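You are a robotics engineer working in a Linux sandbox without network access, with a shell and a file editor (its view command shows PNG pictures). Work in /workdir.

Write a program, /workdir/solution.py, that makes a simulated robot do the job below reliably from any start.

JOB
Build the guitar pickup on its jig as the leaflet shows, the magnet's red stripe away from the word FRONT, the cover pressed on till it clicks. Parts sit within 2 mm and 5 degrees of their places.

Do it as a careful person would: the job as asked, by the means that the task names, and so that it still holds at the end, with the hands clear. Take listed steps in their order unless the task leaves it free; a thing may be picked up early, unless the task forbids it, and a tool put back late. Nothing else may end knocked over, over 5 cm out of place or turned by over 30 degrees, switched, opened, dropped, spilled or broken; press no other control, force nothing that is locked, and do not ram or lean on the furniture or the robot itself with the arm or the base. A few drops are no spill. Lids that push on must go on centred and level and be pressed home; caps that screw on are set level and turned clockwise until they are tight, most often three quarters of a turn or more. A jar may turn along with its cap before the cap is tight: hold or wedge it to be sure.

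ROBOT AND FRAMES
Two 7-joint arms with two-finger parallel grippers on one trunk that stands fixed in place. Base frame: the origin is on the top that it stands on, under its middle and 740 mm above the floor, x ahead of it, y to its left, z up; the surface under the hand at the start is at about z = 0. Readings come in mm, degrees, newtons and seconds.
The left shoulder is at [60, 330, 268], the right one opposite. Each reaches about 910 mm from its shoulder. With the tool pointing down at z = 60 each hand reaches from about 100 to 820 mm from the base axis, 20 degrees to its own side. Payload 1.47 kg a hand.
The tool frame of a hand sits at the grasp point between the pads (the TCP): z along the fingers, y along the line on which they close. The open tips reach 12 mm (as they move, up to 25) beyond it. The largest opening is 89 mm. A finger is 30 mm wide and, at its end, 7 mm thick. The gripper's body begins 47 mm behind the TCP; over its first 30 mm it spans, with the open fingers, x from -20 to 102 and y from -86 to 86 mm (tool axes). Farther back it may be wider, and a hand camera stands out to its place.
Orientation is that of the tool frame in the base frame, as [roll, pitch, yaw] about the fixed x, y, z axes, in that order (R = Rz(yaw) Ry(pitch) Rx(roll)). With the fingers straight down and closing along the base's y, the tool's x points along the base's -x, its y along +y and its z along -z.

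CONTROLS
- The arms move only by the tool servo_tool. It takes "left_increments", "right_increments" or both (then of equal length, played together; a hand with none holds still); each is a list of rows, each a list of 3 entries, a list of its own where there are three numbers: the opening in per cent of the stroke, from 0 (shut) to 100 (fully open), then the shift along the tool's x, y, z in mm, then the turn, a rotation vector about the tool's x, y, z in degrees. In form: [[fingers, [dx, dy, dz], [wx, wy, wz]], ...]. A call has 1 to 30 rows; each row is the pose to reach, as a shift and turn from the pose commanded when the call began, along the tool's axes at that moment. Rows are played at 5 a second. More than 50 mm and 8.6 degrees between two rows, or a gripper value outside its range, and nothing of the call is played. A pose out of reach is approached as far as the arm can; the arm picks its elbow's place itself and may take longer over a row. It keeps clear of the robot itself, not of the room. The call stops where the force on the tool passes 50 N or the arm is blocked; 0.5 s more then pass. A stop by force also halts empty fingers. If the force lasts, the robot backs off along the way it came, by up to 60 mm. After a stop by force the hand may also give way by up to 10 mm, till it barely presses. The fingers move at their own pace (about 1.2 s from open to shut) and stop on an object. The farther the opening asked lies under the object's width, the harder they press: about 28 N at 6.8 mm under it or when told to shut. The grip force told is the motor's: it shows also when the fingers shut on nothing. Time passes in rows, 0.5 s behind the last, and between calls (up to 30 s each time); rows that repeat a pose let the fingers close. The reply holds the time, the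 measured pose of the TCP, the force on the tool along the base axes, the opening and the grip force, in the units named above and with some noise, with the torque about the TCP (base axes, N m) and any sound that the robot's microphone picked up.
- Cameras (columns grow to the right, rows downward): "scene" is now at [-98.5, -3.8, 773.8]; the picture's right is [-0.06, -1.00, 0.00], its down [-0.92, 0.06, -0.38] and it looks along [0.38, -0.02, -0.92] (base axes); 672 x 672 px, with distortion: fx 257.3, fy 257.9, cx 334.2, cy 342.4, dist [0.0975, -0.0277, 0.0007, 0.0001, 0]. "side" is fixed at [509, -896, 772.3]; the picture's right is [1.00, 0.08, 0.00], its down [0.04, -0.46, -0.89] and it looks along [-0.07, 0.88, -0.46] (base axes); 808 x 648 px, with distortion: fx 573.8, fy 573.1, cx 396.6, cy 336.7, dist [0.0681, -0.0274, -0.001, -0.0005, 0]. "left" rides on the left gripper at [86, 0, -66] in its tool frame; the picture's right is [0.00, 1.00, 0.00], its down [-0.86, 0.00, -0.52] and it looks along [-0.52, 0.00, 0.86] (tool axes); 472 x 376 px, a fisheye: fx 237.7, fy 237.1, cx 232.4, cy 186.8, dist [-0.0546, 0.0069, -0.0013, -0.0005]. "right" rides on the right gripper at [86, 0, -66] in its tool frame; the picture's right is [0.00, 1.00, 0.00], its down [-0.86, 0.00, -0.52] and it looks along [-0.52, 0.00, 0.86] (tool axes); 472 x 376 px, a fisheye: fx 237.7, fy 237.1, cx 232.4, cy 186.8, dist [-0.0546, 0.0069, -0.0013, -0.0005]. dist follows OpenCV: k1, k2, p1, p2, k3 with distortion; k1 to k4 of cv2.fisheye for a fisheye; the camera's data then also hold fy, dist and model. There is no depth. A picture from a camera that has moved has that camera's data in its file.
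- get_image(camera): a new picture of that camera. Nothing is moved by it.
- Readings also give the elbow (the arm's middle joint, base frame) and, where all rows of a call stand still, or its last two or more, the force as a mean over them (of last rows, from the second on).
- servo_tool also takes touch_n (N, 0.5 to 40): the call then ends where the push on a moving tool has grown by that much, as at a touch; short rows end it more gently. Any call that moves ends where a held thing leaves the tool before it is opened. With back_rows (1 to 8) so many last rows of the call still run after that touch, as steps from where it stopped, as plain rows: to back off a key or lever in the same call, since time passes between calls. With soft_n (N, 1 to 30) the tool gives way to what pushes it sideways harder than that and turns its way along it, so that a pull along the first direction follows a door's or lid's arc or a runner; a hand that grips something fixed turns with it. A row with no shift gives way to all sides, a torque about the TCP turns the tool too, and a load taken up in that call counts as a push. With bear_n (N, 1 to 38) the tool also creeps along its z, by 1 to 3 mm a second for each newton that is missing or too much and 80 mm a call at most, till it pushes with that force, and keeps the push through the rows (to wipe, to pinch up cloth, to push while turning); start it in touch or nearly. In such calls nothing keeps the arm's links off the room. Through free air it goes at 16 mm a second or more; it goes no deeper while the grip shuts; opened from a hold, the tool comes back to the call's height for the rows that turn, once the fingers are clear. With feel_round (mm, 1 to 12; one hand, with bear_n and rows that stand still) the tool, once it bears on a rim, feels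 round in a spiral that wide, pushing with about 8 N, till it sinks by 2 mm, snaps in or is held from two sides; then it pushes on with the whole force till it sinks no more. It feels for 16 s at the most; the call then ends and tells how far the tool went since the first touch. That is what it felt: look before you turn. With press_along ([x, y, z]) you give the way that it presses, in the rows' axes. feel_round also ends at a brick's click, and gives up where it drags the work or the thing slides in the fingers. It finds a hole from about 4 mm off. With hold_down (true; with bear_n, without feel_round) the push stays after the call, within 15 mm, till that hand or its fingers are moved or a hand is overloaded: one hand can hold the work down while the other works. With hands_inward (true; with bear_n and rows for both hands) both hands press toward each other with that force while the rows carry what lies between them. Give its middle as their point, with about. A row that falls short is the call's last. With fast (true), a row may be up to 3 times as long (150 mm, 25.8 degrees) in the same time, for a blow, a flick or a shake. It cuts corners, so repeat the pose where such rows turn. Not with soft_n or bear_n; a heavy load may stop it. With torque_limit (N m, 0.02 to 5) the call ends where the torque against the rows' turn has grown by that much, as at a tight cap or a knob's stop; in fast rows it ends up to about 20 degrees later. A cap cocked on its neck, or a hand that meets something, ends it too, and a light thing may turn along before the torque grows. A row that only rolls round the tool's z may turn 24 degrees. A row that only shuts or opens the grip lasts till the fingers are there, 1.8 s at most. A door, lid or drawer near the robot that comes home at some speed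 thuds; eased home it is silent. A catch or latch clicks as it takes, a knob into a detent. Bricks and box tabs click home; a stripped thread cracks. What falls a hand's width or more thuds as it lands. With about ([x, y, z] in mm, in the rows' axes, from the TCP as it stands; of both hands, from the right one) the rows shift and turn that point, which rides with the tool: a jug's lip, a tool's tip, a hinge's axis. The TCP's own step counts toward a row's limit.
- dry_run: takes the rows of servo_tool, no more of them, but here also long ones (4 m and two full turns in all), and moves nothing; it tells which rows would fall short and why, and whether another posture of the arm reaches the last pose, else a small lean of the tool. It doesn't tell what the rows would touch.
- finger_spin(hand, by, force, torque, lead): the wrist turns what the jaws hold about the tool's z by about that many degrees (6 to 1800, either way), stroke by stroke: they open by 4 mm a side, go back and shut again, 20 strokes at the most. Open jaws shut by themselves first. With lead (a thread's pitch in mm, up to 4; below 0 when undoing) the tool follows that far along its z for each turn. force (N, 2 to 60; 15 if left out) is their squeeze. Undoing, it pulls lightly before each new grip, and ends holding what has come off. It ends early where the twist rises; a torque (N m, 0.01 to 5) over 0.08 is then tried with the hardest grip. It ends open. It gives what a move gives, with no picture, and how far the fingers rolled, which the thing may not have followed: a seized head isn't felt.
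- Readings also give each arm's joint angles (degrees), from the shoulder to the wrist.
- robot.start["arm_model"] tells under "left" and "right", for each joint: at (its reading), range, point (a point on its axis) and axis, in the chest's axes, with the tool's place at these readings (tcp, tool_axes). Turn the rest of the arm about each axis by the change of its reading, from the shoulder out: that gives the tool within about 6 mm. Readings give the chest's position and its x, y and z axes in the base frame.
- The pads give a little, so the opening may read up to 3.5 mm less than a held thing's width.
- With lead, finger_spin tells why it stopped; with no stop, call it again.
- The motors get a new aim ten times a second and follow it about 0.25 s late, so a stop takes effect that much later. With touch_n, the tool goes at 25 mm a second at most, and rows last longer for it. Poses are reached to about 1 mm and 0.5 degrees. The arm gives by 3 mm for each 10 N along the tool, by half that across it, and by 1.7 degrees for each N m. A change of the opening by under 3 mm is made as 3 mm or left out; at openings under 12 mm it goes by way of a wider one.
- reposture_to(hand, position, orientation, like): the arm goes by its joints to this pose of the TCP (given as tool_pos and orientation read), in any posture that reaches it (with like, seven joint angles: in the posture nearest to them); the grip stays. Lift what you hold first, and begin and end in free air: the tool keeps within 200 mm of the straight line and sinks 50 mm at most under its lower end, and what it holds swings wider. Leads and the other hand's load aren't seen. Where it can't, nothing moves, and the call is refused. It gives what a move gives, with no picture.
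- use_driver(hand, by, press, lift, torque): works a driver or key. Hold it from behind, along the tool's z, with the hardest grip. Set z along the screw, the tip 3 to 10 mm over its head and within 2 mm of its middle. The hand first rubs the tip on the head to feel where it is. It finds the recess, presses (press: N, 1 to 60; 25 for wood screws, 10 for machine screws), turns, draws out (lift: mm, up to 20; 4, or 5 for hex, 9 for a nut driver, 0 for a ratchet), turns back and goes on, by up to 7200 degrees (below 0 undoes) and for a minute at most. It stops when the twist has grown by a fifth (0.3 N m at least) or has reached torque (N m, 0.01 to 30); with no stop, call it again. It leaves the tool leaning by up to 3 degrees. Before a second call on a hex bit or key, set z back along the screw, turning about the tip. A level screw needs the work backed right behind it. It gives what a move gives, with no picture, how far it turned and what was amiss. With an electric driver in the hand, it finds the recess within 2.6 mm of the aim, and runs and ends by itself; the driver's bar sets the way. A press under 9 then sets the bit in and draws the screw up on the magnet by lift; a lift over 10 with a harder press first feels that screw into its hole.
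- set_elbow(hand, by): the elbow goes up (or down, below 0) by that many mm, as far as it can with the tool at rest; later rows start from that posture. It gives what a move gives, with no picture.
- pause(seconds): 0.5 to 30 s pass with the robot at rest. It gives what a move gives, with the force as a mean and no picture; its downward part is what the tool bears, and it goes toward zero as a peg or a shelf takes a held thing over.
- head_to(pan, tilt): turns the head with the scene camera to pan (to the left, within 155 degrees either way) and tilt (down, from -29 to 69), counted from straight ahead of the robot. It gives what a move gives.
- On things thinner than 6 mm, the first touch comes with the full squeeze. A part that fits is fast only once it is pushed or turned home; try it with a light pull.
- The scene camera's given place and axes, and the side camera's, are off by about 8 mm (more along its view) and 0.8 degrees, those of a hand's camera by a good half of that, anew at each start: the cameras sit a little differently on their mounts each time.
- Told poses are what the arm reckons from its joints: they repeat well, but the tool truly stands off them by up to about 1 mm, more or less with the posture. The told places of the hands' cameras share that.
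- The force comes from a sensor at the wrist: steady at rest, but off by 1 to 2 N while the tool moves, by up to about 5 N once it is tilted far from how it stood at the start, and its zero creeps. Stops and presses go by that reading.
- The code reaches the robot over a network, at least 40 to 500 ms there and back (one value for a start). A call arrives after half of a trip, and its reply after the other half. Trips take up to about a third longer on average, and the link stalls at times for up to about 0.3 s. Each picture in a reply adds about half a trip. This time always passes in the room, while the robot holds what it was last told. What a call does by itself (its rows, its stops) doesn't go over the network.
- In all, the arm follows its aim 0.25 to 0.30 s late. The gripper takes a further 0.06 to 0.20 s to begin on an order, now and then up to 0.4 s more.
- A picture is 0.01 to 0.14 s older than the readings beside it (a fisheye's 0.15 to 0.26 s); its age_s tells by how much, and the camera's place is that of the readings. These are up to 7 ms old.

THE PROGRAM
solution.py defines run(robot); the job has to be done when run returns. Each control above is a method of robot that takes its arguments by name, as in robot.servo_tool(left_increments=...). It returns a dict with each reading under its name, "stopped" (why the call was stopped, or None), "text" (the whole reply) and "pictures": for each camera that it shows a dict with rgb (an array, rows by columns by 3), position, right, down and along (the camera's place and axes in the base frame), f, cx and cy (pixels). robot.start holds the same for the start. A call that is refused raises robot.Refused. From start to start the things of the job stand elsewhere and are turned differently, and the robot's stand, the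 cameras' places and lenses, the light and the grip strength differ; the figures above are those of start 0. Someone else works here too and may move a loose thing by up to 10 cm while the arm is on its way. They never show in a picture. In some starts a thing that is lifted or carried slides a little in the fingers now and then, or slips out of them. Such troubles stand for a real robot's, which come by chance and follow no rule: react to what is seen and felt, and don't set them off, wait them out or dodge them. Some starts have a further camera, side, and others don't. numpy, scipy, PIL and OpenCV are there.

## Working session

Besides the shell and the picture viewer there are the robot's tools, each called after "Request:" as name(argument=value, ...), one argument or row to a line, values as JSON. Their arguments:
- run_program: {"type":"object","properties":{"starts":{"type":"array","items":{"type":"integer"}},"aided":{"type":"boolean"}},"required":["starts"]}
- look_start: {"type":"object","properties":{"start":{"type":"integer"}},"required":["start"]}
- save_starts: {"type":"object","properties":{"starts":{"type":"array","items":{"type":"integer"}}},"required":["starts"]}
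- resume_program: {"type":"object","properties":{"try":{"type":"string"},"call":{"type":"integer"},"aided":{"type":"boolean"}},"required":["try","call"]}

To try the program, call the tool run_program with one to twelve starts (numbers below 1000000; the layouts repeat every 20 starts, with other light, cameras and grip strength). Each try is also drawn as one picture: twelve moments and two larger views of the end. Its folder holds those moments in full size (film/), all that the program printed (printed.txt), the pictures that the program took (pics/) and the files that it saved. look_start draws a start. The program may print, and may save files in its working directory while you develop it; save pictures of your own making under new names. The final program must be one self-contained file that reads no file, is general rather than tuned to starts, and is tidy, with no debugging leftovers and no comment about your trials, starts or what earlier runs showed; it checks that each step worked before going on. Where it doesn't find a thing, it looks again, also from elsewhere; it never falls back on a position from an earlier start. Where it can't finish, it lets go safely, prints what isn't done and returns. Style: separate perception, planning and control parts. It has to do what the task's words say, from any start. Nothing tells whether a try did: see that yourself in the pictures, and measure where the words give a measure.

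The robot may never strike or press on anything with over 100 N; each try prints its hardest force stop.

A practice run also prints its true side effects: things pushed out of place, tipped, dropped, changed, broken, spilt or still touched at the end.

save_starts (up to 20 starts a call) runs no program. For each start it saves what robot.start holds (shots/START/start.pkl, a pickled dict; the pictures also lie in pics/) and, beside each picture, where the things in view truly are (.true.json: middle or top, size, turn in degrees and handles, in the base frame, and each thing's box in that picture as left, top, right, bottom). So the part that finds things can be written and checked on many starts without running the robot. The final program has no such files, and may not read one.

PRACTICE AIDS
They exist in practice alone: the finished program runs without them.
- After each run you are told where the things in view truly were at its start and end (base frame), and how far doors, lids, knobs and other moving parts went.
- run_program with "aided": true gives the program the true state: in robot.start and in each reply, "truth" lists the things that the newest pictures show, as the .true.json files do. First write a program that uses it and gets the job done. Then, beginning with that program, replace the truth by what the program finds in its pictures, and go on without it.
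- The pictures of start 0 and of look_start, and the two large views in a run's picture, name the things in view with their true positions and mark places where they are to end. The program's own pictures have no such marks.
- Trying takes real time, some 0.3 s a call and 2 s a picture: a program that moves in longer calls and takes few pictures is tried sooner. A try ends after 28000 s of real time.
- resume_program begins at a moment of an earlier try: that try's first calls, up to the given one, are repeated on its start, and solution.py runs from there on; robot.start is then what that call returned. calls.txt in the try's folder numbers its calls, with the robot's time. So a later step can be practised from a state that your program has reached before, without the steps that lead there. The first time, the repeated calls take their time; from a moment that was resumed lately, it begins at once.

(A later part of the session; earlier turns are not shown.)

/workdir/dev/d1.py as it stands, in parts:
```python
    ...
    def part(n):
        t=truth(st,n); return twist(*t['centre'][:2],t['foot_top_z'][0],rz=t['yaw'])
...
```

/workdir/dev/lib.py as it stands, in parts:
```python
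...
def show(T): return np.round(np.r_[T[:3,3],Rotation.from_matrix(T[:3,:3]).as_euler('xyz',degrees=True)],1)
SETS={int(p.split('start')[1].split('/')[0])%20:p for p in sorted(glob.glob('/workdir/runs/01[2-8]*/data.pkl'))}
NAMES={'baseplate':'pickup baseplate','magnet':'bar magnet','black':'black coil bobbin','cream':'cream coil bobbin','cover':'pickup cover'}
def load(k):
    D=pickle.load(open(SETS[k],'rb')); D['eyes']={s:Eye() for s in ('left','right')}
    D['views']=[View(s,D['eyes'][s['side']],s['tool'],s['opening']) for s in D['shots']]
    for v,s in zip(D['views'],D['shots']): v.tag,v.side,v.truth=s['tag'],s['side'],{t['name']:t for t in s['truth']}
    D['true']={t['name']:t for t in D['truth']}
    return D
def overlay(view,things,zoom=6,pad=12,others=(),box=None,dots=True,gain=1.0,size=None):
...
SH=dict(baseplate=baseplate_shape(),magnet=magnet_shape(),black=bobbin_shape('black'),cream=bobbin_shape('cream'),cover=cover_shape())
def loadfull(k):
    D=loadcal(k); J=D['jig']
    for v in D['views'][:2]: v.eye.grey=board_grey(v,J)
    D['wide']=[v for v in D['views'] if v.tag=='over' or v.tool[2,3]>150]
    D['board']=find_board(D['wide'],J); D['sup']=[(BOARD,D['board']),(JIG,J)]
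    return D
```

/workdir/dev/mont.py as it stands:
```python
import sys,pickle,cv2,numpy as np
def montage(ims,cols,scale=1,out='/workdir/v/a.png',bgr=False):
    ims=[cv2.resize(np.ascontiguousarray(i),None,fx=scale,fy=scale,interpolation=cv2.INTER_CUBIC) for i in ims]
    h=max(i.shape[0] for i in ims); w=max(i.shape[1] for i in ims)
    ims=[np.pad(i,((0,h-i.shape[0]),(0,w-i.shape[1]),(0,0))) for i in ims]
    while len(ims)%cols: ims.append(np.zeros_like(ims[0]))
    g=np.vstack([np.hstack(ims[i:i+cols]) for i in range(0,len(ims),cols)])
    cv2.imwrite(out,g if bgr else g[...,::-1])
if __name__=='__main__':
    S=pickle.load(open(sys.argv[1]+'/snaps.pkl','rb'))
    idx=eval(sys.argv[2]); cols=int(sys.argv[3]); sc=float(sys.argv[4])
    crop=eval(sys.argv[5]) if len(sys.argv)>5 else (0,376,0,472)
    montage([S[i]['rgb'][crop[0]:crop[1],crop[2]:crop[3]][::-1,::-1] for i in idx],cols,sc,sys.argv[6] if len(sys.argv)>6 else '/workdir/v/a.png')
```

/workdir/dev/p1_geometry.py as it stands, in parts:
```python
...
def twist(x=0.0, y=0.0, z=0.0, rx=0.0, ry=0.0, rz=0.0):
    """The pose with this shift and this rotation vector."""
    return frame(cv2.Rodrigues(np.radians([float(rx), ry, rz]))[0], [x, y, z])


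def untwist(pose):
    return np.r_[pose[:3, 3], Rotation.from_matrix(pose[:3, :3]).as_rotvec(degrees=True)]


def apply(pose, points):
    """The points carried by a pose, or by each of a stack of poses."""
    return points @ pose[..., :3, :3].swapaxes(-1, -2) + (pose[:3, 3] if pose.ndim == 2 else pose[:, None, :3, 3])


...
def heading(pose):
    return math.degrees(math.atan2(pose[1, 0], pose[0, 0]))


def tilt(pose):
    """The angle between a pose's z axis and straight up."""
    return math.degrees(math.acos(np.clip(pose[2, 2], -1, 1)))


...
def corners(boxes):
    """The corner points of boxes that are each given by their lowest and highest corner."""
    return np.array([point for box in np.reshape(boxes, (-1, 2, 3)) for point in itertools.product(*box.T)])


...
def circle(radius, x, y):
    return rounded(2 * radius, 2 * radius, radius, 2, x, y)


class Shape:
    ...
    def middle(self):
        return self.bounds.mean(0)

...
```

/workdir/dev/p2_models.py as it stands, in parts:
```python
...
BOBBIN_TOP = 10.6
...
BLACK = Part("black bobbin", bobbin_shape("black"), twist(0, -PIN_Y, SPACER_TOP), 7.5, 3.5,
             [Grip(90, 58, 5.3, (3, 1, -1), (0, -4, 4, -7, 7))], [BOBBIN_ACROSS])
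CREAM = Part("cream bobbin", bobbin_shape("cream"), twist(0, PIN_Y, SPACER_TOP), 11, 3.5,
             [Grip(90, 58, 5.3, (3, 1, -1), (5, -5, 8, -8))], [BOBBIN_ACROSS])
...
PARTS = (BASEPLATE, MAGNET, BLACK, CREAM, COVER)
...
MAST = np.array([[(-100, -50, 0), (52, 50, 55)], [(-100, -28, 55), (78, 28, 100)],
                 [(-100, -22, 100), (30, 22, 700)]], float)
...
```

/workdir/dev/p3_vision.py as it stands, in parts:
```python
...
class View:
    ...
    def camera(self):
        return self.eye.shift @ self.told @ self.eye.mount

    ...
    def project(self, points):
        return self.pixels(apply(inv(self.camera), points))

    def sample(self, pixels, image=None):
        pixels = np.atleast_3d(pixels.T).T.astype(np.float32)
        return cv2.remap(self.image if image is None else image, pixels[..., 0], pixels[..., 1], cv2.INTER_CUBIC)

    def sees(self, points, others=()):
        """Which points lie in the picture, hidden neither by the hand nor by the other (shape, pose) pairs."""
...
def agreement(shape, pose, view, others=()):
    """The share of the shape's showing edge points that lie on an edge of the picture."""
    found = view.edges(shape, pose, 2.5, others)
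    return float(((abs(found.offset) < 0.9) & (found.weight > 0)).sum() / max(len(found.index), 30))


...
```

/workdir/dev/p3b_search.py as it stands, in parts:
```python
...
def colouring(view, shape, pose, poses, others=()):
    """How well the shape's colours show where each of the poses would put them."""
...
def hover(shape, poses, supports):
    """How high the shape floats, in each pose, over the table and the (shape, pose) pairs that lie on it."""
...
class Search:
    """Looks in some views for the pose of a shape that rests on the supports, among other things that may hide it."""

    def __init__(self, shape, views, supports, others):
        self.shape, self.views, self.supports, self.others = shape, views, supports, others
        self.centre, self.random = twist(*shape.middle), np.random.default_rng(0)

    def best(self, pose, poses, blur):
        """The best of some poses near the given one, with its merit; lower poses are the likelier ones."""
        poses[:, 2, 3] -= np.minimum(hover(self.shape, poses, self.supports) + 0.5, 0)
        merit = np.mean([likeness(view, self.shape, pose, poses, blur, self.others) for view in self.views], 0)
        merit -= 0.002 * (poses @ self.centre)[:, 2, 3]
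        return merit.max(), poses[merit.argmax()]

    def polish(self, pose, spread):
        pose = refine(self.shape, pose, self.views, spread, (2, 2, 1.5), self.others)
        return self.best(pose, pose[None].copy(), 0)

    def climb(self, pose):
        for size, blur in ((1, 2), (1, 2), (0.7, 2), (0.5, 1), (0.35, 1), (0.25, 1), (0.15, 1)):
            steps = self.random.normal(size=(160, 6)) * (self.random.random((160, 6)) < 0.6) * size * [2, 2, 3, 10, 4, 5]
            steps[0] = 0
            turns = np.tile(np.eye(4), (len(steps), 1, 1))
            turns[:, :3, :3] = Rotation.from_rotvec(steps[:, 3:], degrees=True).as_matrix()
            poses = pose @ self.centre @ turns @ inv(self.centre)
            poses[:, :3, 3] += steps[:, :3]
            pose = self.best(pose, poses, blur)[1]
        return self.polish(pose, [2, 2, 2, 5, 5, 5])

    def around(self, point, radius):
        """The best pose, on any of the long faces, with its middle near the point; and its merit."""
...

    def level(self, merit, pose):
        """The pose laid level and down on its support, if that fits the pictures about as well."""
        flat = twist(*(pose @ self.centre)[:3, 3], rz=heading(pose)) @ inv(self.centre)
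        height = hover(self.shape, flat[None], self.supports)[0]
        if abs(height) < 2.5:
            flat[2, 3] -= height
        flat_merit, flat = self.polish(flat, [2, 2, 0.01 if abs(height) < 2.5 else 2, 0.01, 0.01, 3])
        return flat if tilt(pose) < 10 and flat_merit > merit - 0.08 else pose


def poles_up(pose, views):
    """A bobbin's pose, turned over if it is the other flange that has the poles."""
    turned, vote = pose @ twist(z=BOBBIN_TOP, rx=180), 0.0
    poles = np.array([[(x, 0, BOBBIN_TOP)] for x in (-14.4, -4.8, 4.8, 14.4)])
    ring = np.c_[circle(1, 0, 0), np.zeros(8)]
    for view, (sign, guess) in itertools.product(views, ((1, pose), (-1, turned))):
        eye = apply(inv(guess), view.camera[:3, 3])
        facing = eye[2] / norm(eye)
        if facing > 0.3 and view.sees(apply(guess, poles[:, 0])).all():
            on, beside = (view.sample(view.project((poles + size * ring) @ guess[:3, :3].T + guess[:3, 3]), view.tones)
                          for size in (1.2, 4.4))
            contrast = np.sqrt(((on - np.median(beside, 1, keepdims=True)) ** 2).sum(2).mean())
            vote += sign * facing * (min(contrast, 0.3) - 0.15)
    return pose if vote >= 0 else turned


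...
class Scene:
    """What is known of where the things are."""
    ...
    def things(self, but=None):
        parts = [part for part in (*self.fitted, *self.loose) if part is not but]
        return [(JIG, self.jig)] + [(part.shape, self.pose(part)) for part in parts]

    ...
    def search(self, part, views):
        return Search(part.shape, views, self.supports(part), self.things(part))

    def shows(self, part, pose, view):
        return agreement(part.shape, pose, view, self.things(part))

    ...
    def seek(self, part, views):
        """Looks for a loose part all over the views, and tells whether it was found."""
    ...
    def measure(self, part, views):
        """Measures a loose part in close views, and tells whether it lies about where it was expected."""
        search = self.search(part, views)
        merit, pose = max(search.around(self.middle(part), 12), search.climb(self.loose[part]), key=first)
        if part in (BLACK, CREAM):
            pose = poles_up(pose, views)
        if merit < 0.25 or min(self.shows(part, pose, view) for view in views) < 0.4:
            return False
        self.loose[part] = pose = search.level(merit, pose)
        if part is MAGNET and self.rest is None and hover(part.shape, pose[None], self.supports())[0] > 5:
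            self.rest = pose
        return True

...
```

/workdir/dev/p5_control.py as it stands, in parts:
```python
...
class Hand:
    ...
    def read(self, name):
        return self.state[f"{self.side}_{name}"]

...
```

View /workdir/v/a.png

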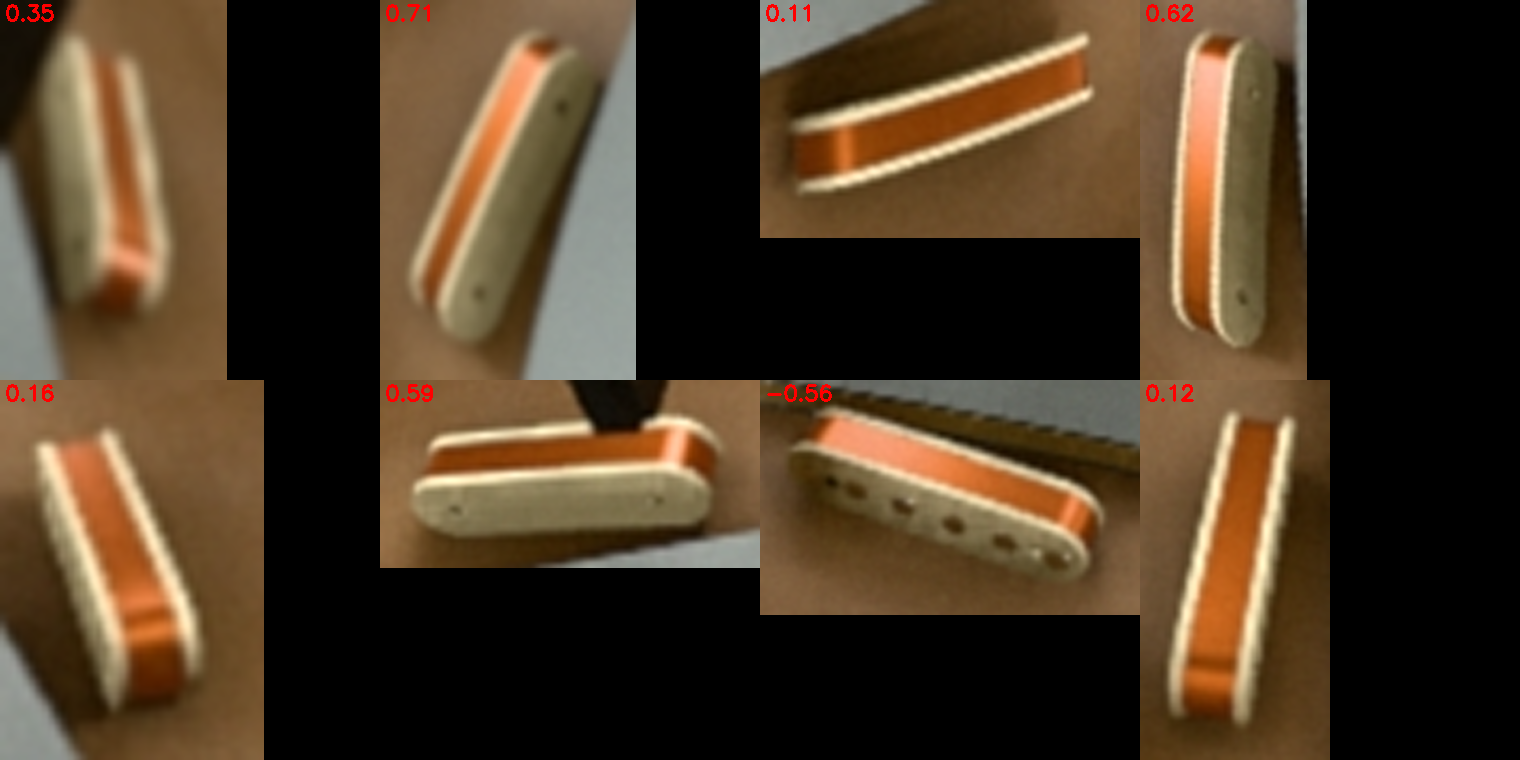

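```bash
cd /workdir/dev; export OMP_NUM_THREADS=1 OPENBLAS_NUM_THREADS=1; python - <<'EOF'
exec(open('/workdir/dev/lib.py').read())
R=pickle.load(open('/workdir/dev/poses.pkl','rb'))
R[8,'cream']=R[8,'cream']@twist(z=BOBBIN_TOP,rx=180); pickle.dump(R,open('/workdir/dev/poses.pkl','wb'))
poles = np.array([[(x, 0, BOBBIN_TOP)] for x in (-14.4, -4.8, 4.8, 14.4)]); ring = np.c_[circle(1, 0, 0), np.zeros(8)]
res={}
for k in SETS:
    D=loadfull(k)
    for n in ('black','cream'):
        for v in D['views']:
            if norm(v.camera[:3,3]-R[k,n][:3,3])>200 or agreement(SH[n],R[k,n],v)<0.45: continue
            for nm,g in (('top',R[k,n]),('BOT',R[k,n]@twist(z=BOBBIN_TOP,rx=180))):
                eye=apply(inv(g),v.camera[:3,3]); f=eye[2]/norm(eye)
                if f>0.3 and v.sees(apply(g,poles[:,0])).all():
                    on, beside = (v.sample(v.project((poles + size * ring) @ g[:3, :3].T + g[:3, 3]), v.tones) for size in (1.2, 4.4))
                    c=np.sqrt(((on - np.median(beside, 1, keepdims=True)) ** 2).sum(2).mean())
                    res.setdefault((n,nm),[]).append(round(float(c),2))
for k,v in res.items(): print(k,sorted(v))
EOF
```

```text
('black', 'top') [0.36, 0.37, 0.41, 0.43, 0.43, 0.48, 0.48, 0.49, 0.61, 0.69, 0.76, 0.85, 0.89, 0.93, 0.95, 0.96, 0.99, 1.0, 1.1, 1.25, 1.31, 1.34, 1.35, 1.37, 1.38, 1.43, 1.43, 1.55, 1.56, 1.57, 1.6, 1.61, 1.67, 1.69, 1.7, 1.71, 1.72, 1.73, 1.77, 1.77, 1.8, 1.82, 1.83, 1.85, 1.86, 1.87, 1.87, 1.89, 1.9, 1.91, 1.93, 1.93, 1.97, 1.99, 2.03, 2.09, 2.1, 2.11, 2.14]
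('cream', 'top') [0.09, 0.15, 0.16, 0.2, 0.21, 0.23, 0.24, 0.26, 0.27, 0.28, 0.29, 0.29, 0.29, 0.3, 0.3, 0.3, 0.31, 0.31, 0.31, 0.32, 0.33, 0.33, 0.33, 0.34, 0.34, 0.34, 0.35, 0.35, 0.36, 0.36, 0.36, 0.36, 0.37, 0.38, 0.38, 0.38, 0.38, 0.39, 0.39, 0.39, 0.4, 0.4, 0.41, 0.42, 0.42, 0.43, 0.44, 0.44, 0.44, 0.44, 0.44, 0.45, 0.45, 0.45, 0.46, 0.46, 0.46, 0.46, 0.46, 0.47, 0.47, 0.48, 0.49, 0.49, 0.5, 0.51, 0.51, 0.51, 0.52, 0.52, 0.53, 0.53, 0.54, 0.55, 0.55, 0.55, 0.57, 0.57, 0.58, 0.59, 0.59, 0.61, 0.63, 0.72, 0.72, 0.74, 0.8]
('cream', 'BOT') [0.07, 0.07]
```

```bash
cd /workdir/dev; export OMP_NUM_THREADS=1 OPENBLAS_NUM_THREADS=1; cat > s14.py <<'EOF'
exec(open('/workdir/dev/lib.py').read())
R=pickle.load(open('/workdir/dev/poses.pkl','rb')); PT=dict(zip(SH,PARTS))
k,n=4,'cream'
D=loadfull(k); S=Scene(); S.jig,S.board=D['jig'],D['board']
for m,p in PT.items(): S.loose[p]=R[k,m]
p=PT[n]; vs=[v for v in D['views'] if v.tag==NAMES[n]]
se=S.search(p,vs); print('ref',show(R[k,n]),se.polish(R[k,n],[2,2,2,5,5,5])[0])
S.seek(p,D['wide']); print('seek',show(S.loose[p]))
a=se.around(S.middle(p),12); print(a[0],show(a[1])); b=se.climb(S.loose[p]); print(b[0],show(b[1]))
ims=[overlay(v,[(SH[n],q)],size=450) for q in (R[k,n],a[1]) for v in vs]
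montage(ims,2)
EOF
python s14.py
```

```text
ref [208.1 -78.2   9.1  -1.5   0.   46.5] 0.6358030270821822
seek [ 209.1  -77.6   10.8    3.2    1.7 -133.4]
0.4335878028891052 [207.  -76.7  11.5  20.3   2.   47.7]
0.43874242387428236 [ 207.1  -76.6   11.3  -20.4   -1.3 -132.8]
```

View /workdir/v/a.png

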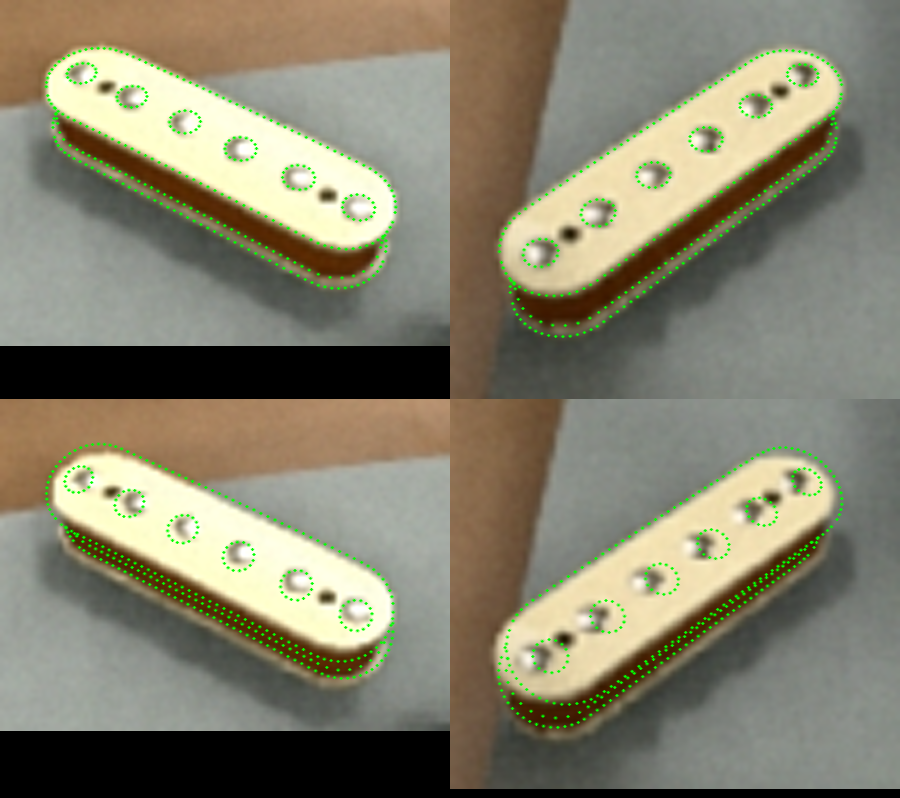

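```bash
cd /workdir/dev; export OMP_NUM_THREADS=1 OPENBLAS_NUM_THREADS=1; python - <<'EOF'
s=open('p3b_search.py').read()
s=s.replace('''    def climb(self, pose):
        for size, blur in ((1, 2), (1, 2), (0.7, 2), (0.5, 1), (0.35, 1), (0.25, 1), (0.15, 1)):
''','''    def climb(self, pose, stages=COARSE + FINE):
        for size, blur in stages:
''')
s=s.replace('''    """Looks in some views for the pose of a shape that rests on the supports, among other things that may hide it."""

''','''    """Looks in some views for the pose of a shape that rests on the supports, among other things that may hide it."""

    COARSE = ((1, 2), (1, 2), (0.7, 2))
    FINE = ((0.5, 1), (0.35, 1), (0.25, 1), (0.15, 1))

''')
s=s.replace('''    def level(self, merit, pose):
        """The pose laid level and down on its support, if that fits the pictures about as well."""
        flat = twist(*(pose @ self.centre)[:3, 3], rz=heading(pose)) @ inv(self.centre)
        height = hover(self.shape, flat[None], self.supports)[0]
        if abs(height) < 2.5:
            flat[2, 3] -= height
        flat_merit, flat = self.polish(flat, [2, 2, 0.01 if abs(height) < 2.5 else 2, 0.01, 0.01, 3])
        return flat if tilt(pose) < 10 and flat_merit > merit - 0.08 else pose
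''','''    def flat(self, pose):
        """The pose laid level, and down on its support if that is near; and whether it is."""
        flat = twist(*(pose @ self.centre)[:3, 3], rz=heading(pose)) @ inv(self.centre)
        height = hover(self.shape, flat[None], self.supports)[0]
        down = abs(height) < 2.5
        return twist(z=-height * down) @ flat, down

    def settle(self, pose):
        """The best of the poses that differ from this one by a little roll; a level one is preferred."""
        starts = [pose @ self.centre @ twist(rx=roll) @ inv(self.centre) for roll in (-16, 0, 16)]
        merit, pose = max((self.climb(start, self.FINE) for start in (*starts, self.flat(pose)[0])), key=first)
        flat, down = self.flat(pose)
        flat_merit, flat = self.polish(flat, [2, 2, 0.01 if down else 2, 0.01, 0.01, 3])
        return (flat_merit, flat) if tilt(pose) < 10 and flat_merit > merit - 0.08 else (merit, pose)
''')
s=s.replace('''        merit, pose = max(search.around(self.middle(part), 12), search.climb(self.loose[part]), key=first)
        if part in (BLACK, CREAM):
            pose = poles_up(pose, views)
        if merit < 0.25 or min(self.shows(part, pose, view) for view in views) < 0.4:
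            return False
        self.loose[part] = pose = search.level(merit, pose)
''','''        pose = max(search.around(self.middle(part), 12), search.climb(self.loose[part]), key=first)[1]
        merit, pose = search.settle(poles_up(pose, views) if part in (BLACK, CREAM) else pose)
        self.last = merit, [self.shows(part, pose, view) for view in views], [colouring(view, part.shape, pose, pose[None], self.things(part))[0] for view in views]
        if merit < 0.33 or min(self.shows(part, pose, view) for view in views) < 0.42:
            return False
        self.loose[part] = pose
''')
s=s.replace("(min(contrast, 0.3) - 0.15)","(min(contrast, 0.3) - 0.13)")
open('p3b_search.py','w').write(s)
EOF
cat > s15.py <<'EOF'
exec(open('/workdir/dev/lib.py').read())
R=pickle.load(open('/workdir/dev/poses.pkl','rb')); PT=dict(zip(SH,PARTS))
for k in eval(sys.argv[1]):
    if k not in SETS: continue
    D=loadfull(k); S=Scene(); S.jig,S.board=D['jig'],D['board']; msg=f'{k:2d}'; t0=time.time()
    for m,p in PT.items(): S.loose[p]=twist(2,-2,1)@R[k,m]@twist(rx=5,rz=3)
    for n,p in PT.items():
        vs=[v for v in D['views'] if v.tag==NAMES[n]]
        ok=S.measure(p,vs)
        m=twist(*p.shape.middle); e=min((untwist(inv(R[k,n]@m)@S.loose[p]@m@twist(rz=a)) for a in p.turns),key=lambda e:norm(e[3:]))
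        msg+=f' | {n[:5]} {"" if ok else "REJ "}t{tilt(S.loose[p]):.0f} m{S.last[0]:.2f} a{min(S.last[1]):.2f} c{np.mean(S.last[2]):.2f}'+(f' ERR{e}' if norm(e[:3])>1.3 or norm(e[3:])>7 else '')
    print(msg,f'{time.time()-t0:.0f}s',flush=True)
EOF
(python s15.py "range(0,10)" > /tmp/a.txt &  python s15.py "range(10,20)" > /tmp/b.txt; wait); cat /tmp/a.txt /tmp/b.txt
```

```text
 0 | basep t7 m0.72 a0.88 c0.60 | magne t0 m1.25 a0.98 c0.42 | black t0 m0.55 a0.73 c0.42 | cream t15 m0.71 a0.71 c0.59 | cover t0 m0.82 a0.93 c0.31 17s
 1 | basep t7 m0.43 a0.83 c0.14 | magne t0 m1.31 a0.94 c0.61 | black t0 m0.56 a0.82 c0.45 | cream t0 m0.78 a0.82 c0.80 | cover t0 m0.99 a0.55 c0.58 18s
 2 | basep t0 m0.53 a0.85 c0.26 | magne t0 m1.32 a0.99 c0.61 | black t0 m0.55 a0.48 c0.49 ERR[ 0.45  0.74  1.28  0.2  -0.34  0.  ] | cream t0 m0.72 a0.89 c0.64 | cover t0 m0.95 a0.91 c0.51 18s
 3 | basep t7 m0.73 a0.85 c0.64 | magne t0 m1.38 a0.99 c0.62 | black t0 m0.78 a0.76 c0.62 | cream t24 m0.73 a0.88 c0.65 | cover t0 m0.94 a0.86 c0.48 18s
 4 | basep t0 m0.73 a0.86 c0.51 | magne t0 m1.36 a0.83 c0.61 | black t0 m0.59 a0.75 c0.47 | cream t0 m0.63 a0.92 c0.48 | cover t0 m0.95 a0.85 c0.48 18s
 5 | basep t0 m0.73 a0.86 c0.58 | magne t0 m1.34 a0.81 c0.63 | black t0 m0.61 a0.47 c0.55 | cream t0 m0.75 a0.86 c0.79 | cover t0 m0.76 a0.84 c0.26 17s
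 6 | basep t0 m0.72 a0.89 c0.64 | magne t0 m1.33 a0.83 c0.53 | black t0 m0.53 a0.77 c0.38 | cream t15 m0.71 a0.83 c0.69 | cover t0 m0.95 a0.93 c0.57 17s
 7 | basep t0 m0.80 a0.87 c0.63 | magne t0 m1.38 a0.90 c0.65 | black t0 m0.67 a0.77 c0.56 | cream t0 m0.69 a0.89 c0.63 | cover t0 m0.99 a0.94 c0.52 17s
 8 | basep t7 m0.58 a0.85 c0.44 | magne t0 m1.33 a0.98 c0.61 | black t0 m0.46 a0.72 c0.20 | cream t89 m0.47 a0.78 c0.24 | cover t0 m0.96 a0.87 c0.50 17s
 9 | basep t9 m0.66 a0.90 c0.50 | magne t0 m1.41 a0.98 c0.72 | black REJ t4 m0.33 a0.00 c0.30 ERR[-1.81 -2.63  0.97  5.    0.    3.  ] | cream t0 m0.71 a0.85 c0.72 | cover t0 m0.89 a0.86 c0.45 17s
10 | basep t7 m0.73 a0.88 c0.61 | magne t0 m1.35 a0.81 c0.63 | black t0 m0.61 a0.73 c0.46 | cream t25 m0.82 a0.94 c0.76 | cover t0 m0.86 a0.90 c0.38 18s
11 | basep t7 m0.66 a0.90 c0.52 | magne t0 m1.32 a0.84 c0.59 | black t0 m0.47 a0.77 c0.32 | cream t0 m0.75 a0.94 c0.53 | cover t0 m0.95 a0.81 c0.46 19s
13 | basep t8 m0.67 a0.86 c0.50 | magne t0 m1.26 a0.99 c0.42 | black t0 m0.54 a0.77 c0.45 | cream t13 m0.73 a0.85 c0.70 | cover t0 m0.79 a0.90 c0.28 18s
14 | basep t7 m0.58 a0.86 c0.40 | magne t0 m1.33 a0.98 c0.49 | black t0 m0.56 a0.81 c0.41 | cream t0 m0.74 a0.88 c0.66 | cover t0 m0.95 a0.93 c0.54 18s
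15 | basep t7 m0.74 a0.89 c0.59 | magne t0 m1.36 a0.87 c0.67 | black t0 m0.65 a0.76 c0.57 | cream t0 m0.73 a0.81 c0.72 | cover t0 m0.84 a0.85 c0.39 18s
16 | basep t0 m0.34 a0.68 c0.11 | magne t0 m1.41 a0.81 c0.67 | black t0 m0.55 a0.83 c0.46 | cream t0 m0.76 a0.92 c0.70 | cover t0 m0.87 a0.90 c0.33 17s
17 | basep t0 m0.68 a0.73 c0.54 | magne t0 m1.34 a0.93 c0.60 | black t13 m0.75 a0.87 c0.73 | cream t0 m0.57 a0.92 c0.51 | cover t0 m0.92 a0.89 c0.44 17s
18 | basep t0 m0.68 a0.78 c0.54 | magne t0 m1.32 a0.99 c0.44 | black t0 m0.66 a0.82 c0.46 | cream t0 m0.73 a0.84 c0.65 | cover t0 m0.90 a0.94 c0.33 17s
19 | basep t0 m0.80 a0.80 c0.62 | magne t0 m1.24 a0.86 c0.62 | black t0 m0.50 a0.57 c0.40 | cream t0 m0.63 a0.77 c0.60 | cover t0 m0.97 a0.77 c0.54 17s
```

Request:
look_start(
  start=14,
)

```text
t: 0.0
left_tool_pos: [367.0, 136.0, 337.6]
left_orientation: [180.0, 0.0, 179.9]
left_force: [0.0, 0.0, 0.0]
left_torque: [0.0, 0.0, 0.0]
left_gripper_width: 88.7
left_gripper_force: 0.1
left_joint angles: [61.3, -24.7, -22.9, 120.8, -9.5, 82.3, -138.5]
left_elbow: [40.0, 409.0, 554.1]
right_tool_pos: [411.2, -212.7, 321.8]
right_orientation: [180.0, 0.1, 179.9]
right_force: [0.0, 0.0, 0.0]
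right_torque: [0.0, 0.0, 0.0]
right_gripper_width: 88.7
right_gripper_force: 0.2
right_joint angles: [79.0, -34.0, -45.6, 121.3, -23.7, 84.3, -138.8]
right_elbow: [71.1, -468.2, 532.0]
chest position: [-0.2, -0.0, 268.2]
chest axes: [[1.0, -0.0004, 0.0], [0.0004, 1.0, 0.0], [0.0, 0.0, 1.0]]
head pan, tilt: [5.3, 68.8]
pictures: runs/020_start14/pics/000_scene.png, runs/020_start14/pics/000_right.png, runs/020_start14/pics/000_left.png, runs/020_start14/pics/000_side.png
```

```bash
cd /workdir/dev; export OMP_NUM_THREADS=1 OPENBLAS_NUM_THREADS=1; cat > s16.py <<'EOF'
exec(open('/workdir/dev/lib.py').read())
R=pickle.load(open('/workdir/dev/poses.pkl','rb')); PT=dict(zip(SH,PARTS)); ims=[]
for k,n in ((2,'black'),(5,'black'),(16,'baseplate'),(1,'baseplate')):
    D=loadfull(k); S=Scene(); S.jig,S.board=D['jig'],D['board']
    for m,p in PT.items(): S.loose[p]=twist(2,-2,1)@R[k,m]@twist(rx=5,rz=3)
    p=PT[n]; vs=[v for v in D['views'] if v.tag==NAMES[n]]
    S.measure(p,vs); print(k,n,show(S.loose[p]),show(R[k,n]),D['true'][NAMES[n]],S.last,vs[0].eye.grey)
    ims+=[overlay(v,[(SH[n],S.loose[p])],size=380,gain=1.4) for v in vs]
montage(ims,4)
EOF
python s16.py
```

```text
2 black [ 404.2  150.    -0.    -0.     0.  -138.1] [404.3 149.1  -1.3  -0.2   0.3  41.9] {'name': 'black coil bobbin', 'centre': [404.0, 150.0, 6.0], 'size': [58.0, 15.0, 11.0], 'yaw': 42.0, 'tilt': 0, 'foot_top_z': [0.0, 11.0]} (np.float64(0.5516029758775602), [0.9518072289156626, 0.4831081081081081], [np.float64(0.3329280336620286), np.float64(0.6507049419663169)]) [128.94 139.19 139.68]
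5 black [ 432.2 -102.2   -0.     0.    -0.   -63.3] [ 432.3 -101.6   -0.9   -0.8    0.3  116.6] {'name': 'black coil bobbin', 'centre': [433.0, -100.0, 6.0], 'size': [58.0, 15.0, 11.0], 'yaw': -63.0, 'tilt': 0, 'foot_top_z': [0.0, 11.0]} (np.float64(0.6084100454422058), [0.46987951807228917, 0.9519519519519519], [np.float64(0.3081716103479266), np.float64(0.7992912475019693)]) [149.64 159.55 155.99]
16 baseplate [ 161.7  231.3    0.8    0.     0.  -117.4] [161.9 231.1   0.1  -2.7  -0.1  62.8] {'name': 'pickup baseplate', 'centre': [161.0, 232.0, 11.0], 'size': [85.0, 32.0, 22.0], 'yaw': 63.0, 'tilt': 3, 'foot_top_z': [0.0, 23.0]} (np.float64(0.34321413372763787), [0.6752136752136753, 0.7451403887688985], [np.float64(0.09655680968093552), np.float64(0.1216117838691724)]) [149.13 162.64 158.59]
1 baseplate [191.3 173.7   5.3  -0.2   7.4  98.3] [191.3 173.7   5.3  -0.2   7.3  98.3] {'name': 'pickup baseplate', 'centre': [192.0, 174.0, 16.0], 'size': [85.0, 32.0, 22.0], 'yaw': 98.0, 'tilt': 7, 'foot_top_z': [0.0, 32.0]} (np.float64(0.428989910279282), [0.827354260089686, 0.8895833333333333], [np.float64(0.17345143354856085), np.float64(0.11476908132178887)]) [129.54 143.96 149.89]
```

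View /workdir/v/a.png

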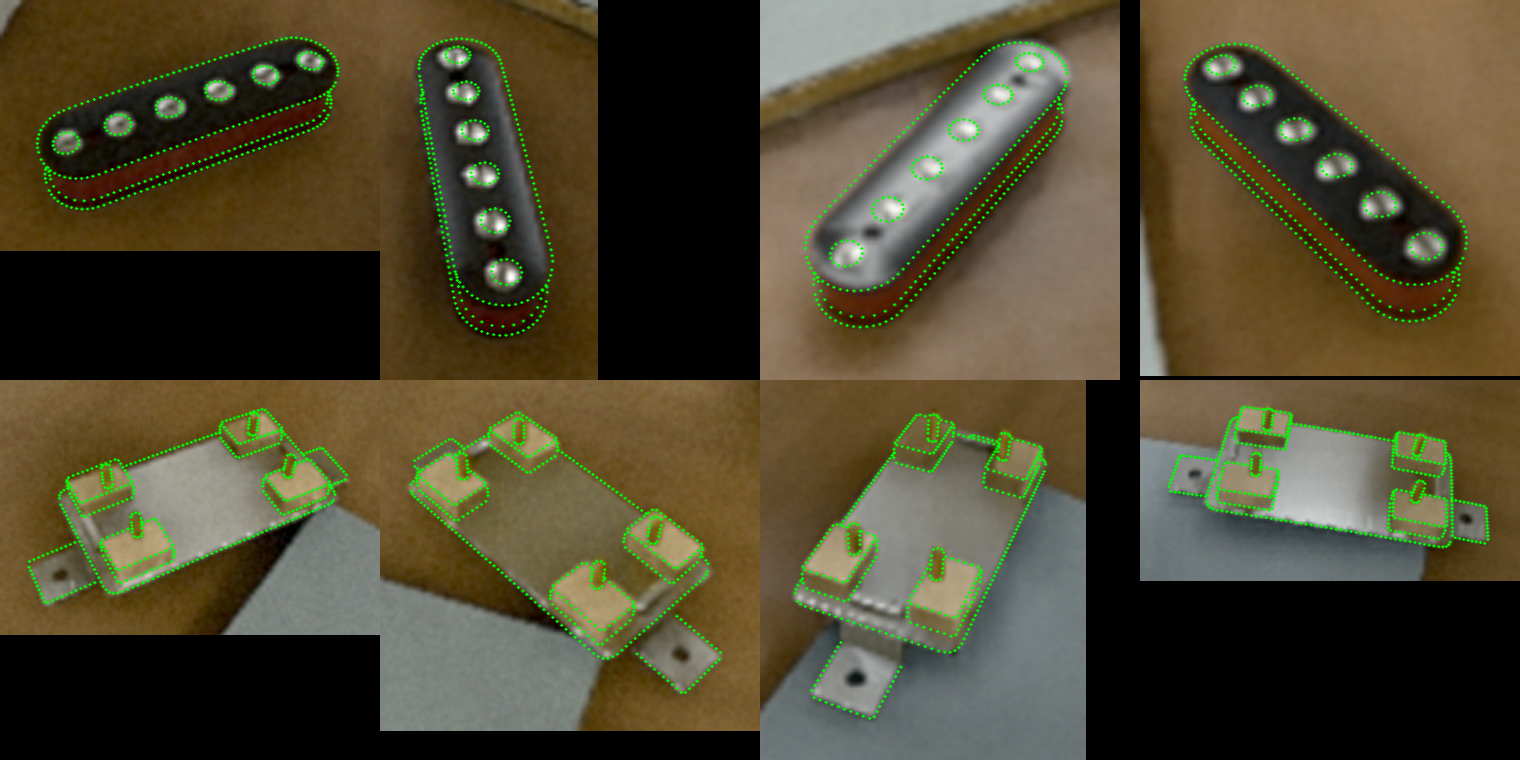

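```bash
cd /workdir/dev; export OMP_NUM_THREADS=1 OPENBLAS_NUM_THREADS=1; cat > s17.py <<'EOF'
exec(open('/workdir/dev/lib.py').read())
R=pickle.load(open('/workdir/dev/poses.pkl','rb')); PT=dict(zip(SH,PARTS)); ims=[]
D=loadfull(14)
print(show(R[14,'baseplate']),show(D['jig']),[ (n,show(R[14,n])) for n in SH])
def boxdraw(v,boxes,pose=twist()):
    im=v.image.astype(np.uint8).copy(); im=np.clip(255*(im/255.)**0.6,0,255).astype(np.uint8); im=cv2.resize(im,None,fx=1.6,fy=1.6,interpolation=cv2.INTER_CUBIC)
    for b in boxes:
        c=corners(b)
        for i in range(8):
            for j in range(i):
                if (c[i]!=c[j]).sum()==1:
                    P=apply(pose,c[i]+np.linspace(0,1,60)[:,None]*(c[j]-c[i])); ok=v.sees(P)
                    for q in v.project(P)[ok]: cv2.circle(im,tuple((q*1.6).astype(int)),1,(0,255,0),-1)
    return im[::-1,::-1]
vs=[v for v in D['views'] if v.sees(np.array([[40.,0,40],[0,0,40]])).all()]
vs.sort(key=lambda v:norm(v.camera[:3,3]-[40,0,40]))
print([(v.tag,v.camera[:3,3]) for v in vs])
montage([boxdraw(v,MAST) for v in vs[:4]],2)
EOF
python s17.py
```

```text
[87.3 71.1  4.4 -0.1 -7.  21.7] [194.3  40.3   8.4  -0.2  -0.1 -90. ] [('baseplate', array([87.3, 71.1,  4.4, -0.1, -7. , 21.7])), ('magnet', array([239.5, 180.2,  16.2,  -3.7,   0.3,  90.1])), ('black', array([355.2, -37.2,  -0.6,  -5. ,   0.4,  70. ])), ('cream', array([ 144.3, -132.9,    8.2,   -2.2,   -0.4,   72.7])), ('cover', array([192.5, -99.8,   8.4,  -0.2,  -0.1,  90. ]))]
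[('pickup baseplate', array([179.05,  81.3 , 144.18])), ('cal', array([227.06, -46.69, 140.83])), ('cal', array([281.95,   7.07, 142.01])), ('cream coil bobbin', array([ 231.74, -164.7 ,  127.41])), ('cal', array([282.34,  72.66, 140.62])), ('pickup cover', array([ 282.69, -121.44,  127.51])), ('cal', array([269.45,   3.82, 249.14])), ('cal', array([270.12,  74.82, 250.6 ])), ('bar magnet', array([279.55, 265.68, 135.38]))]
```

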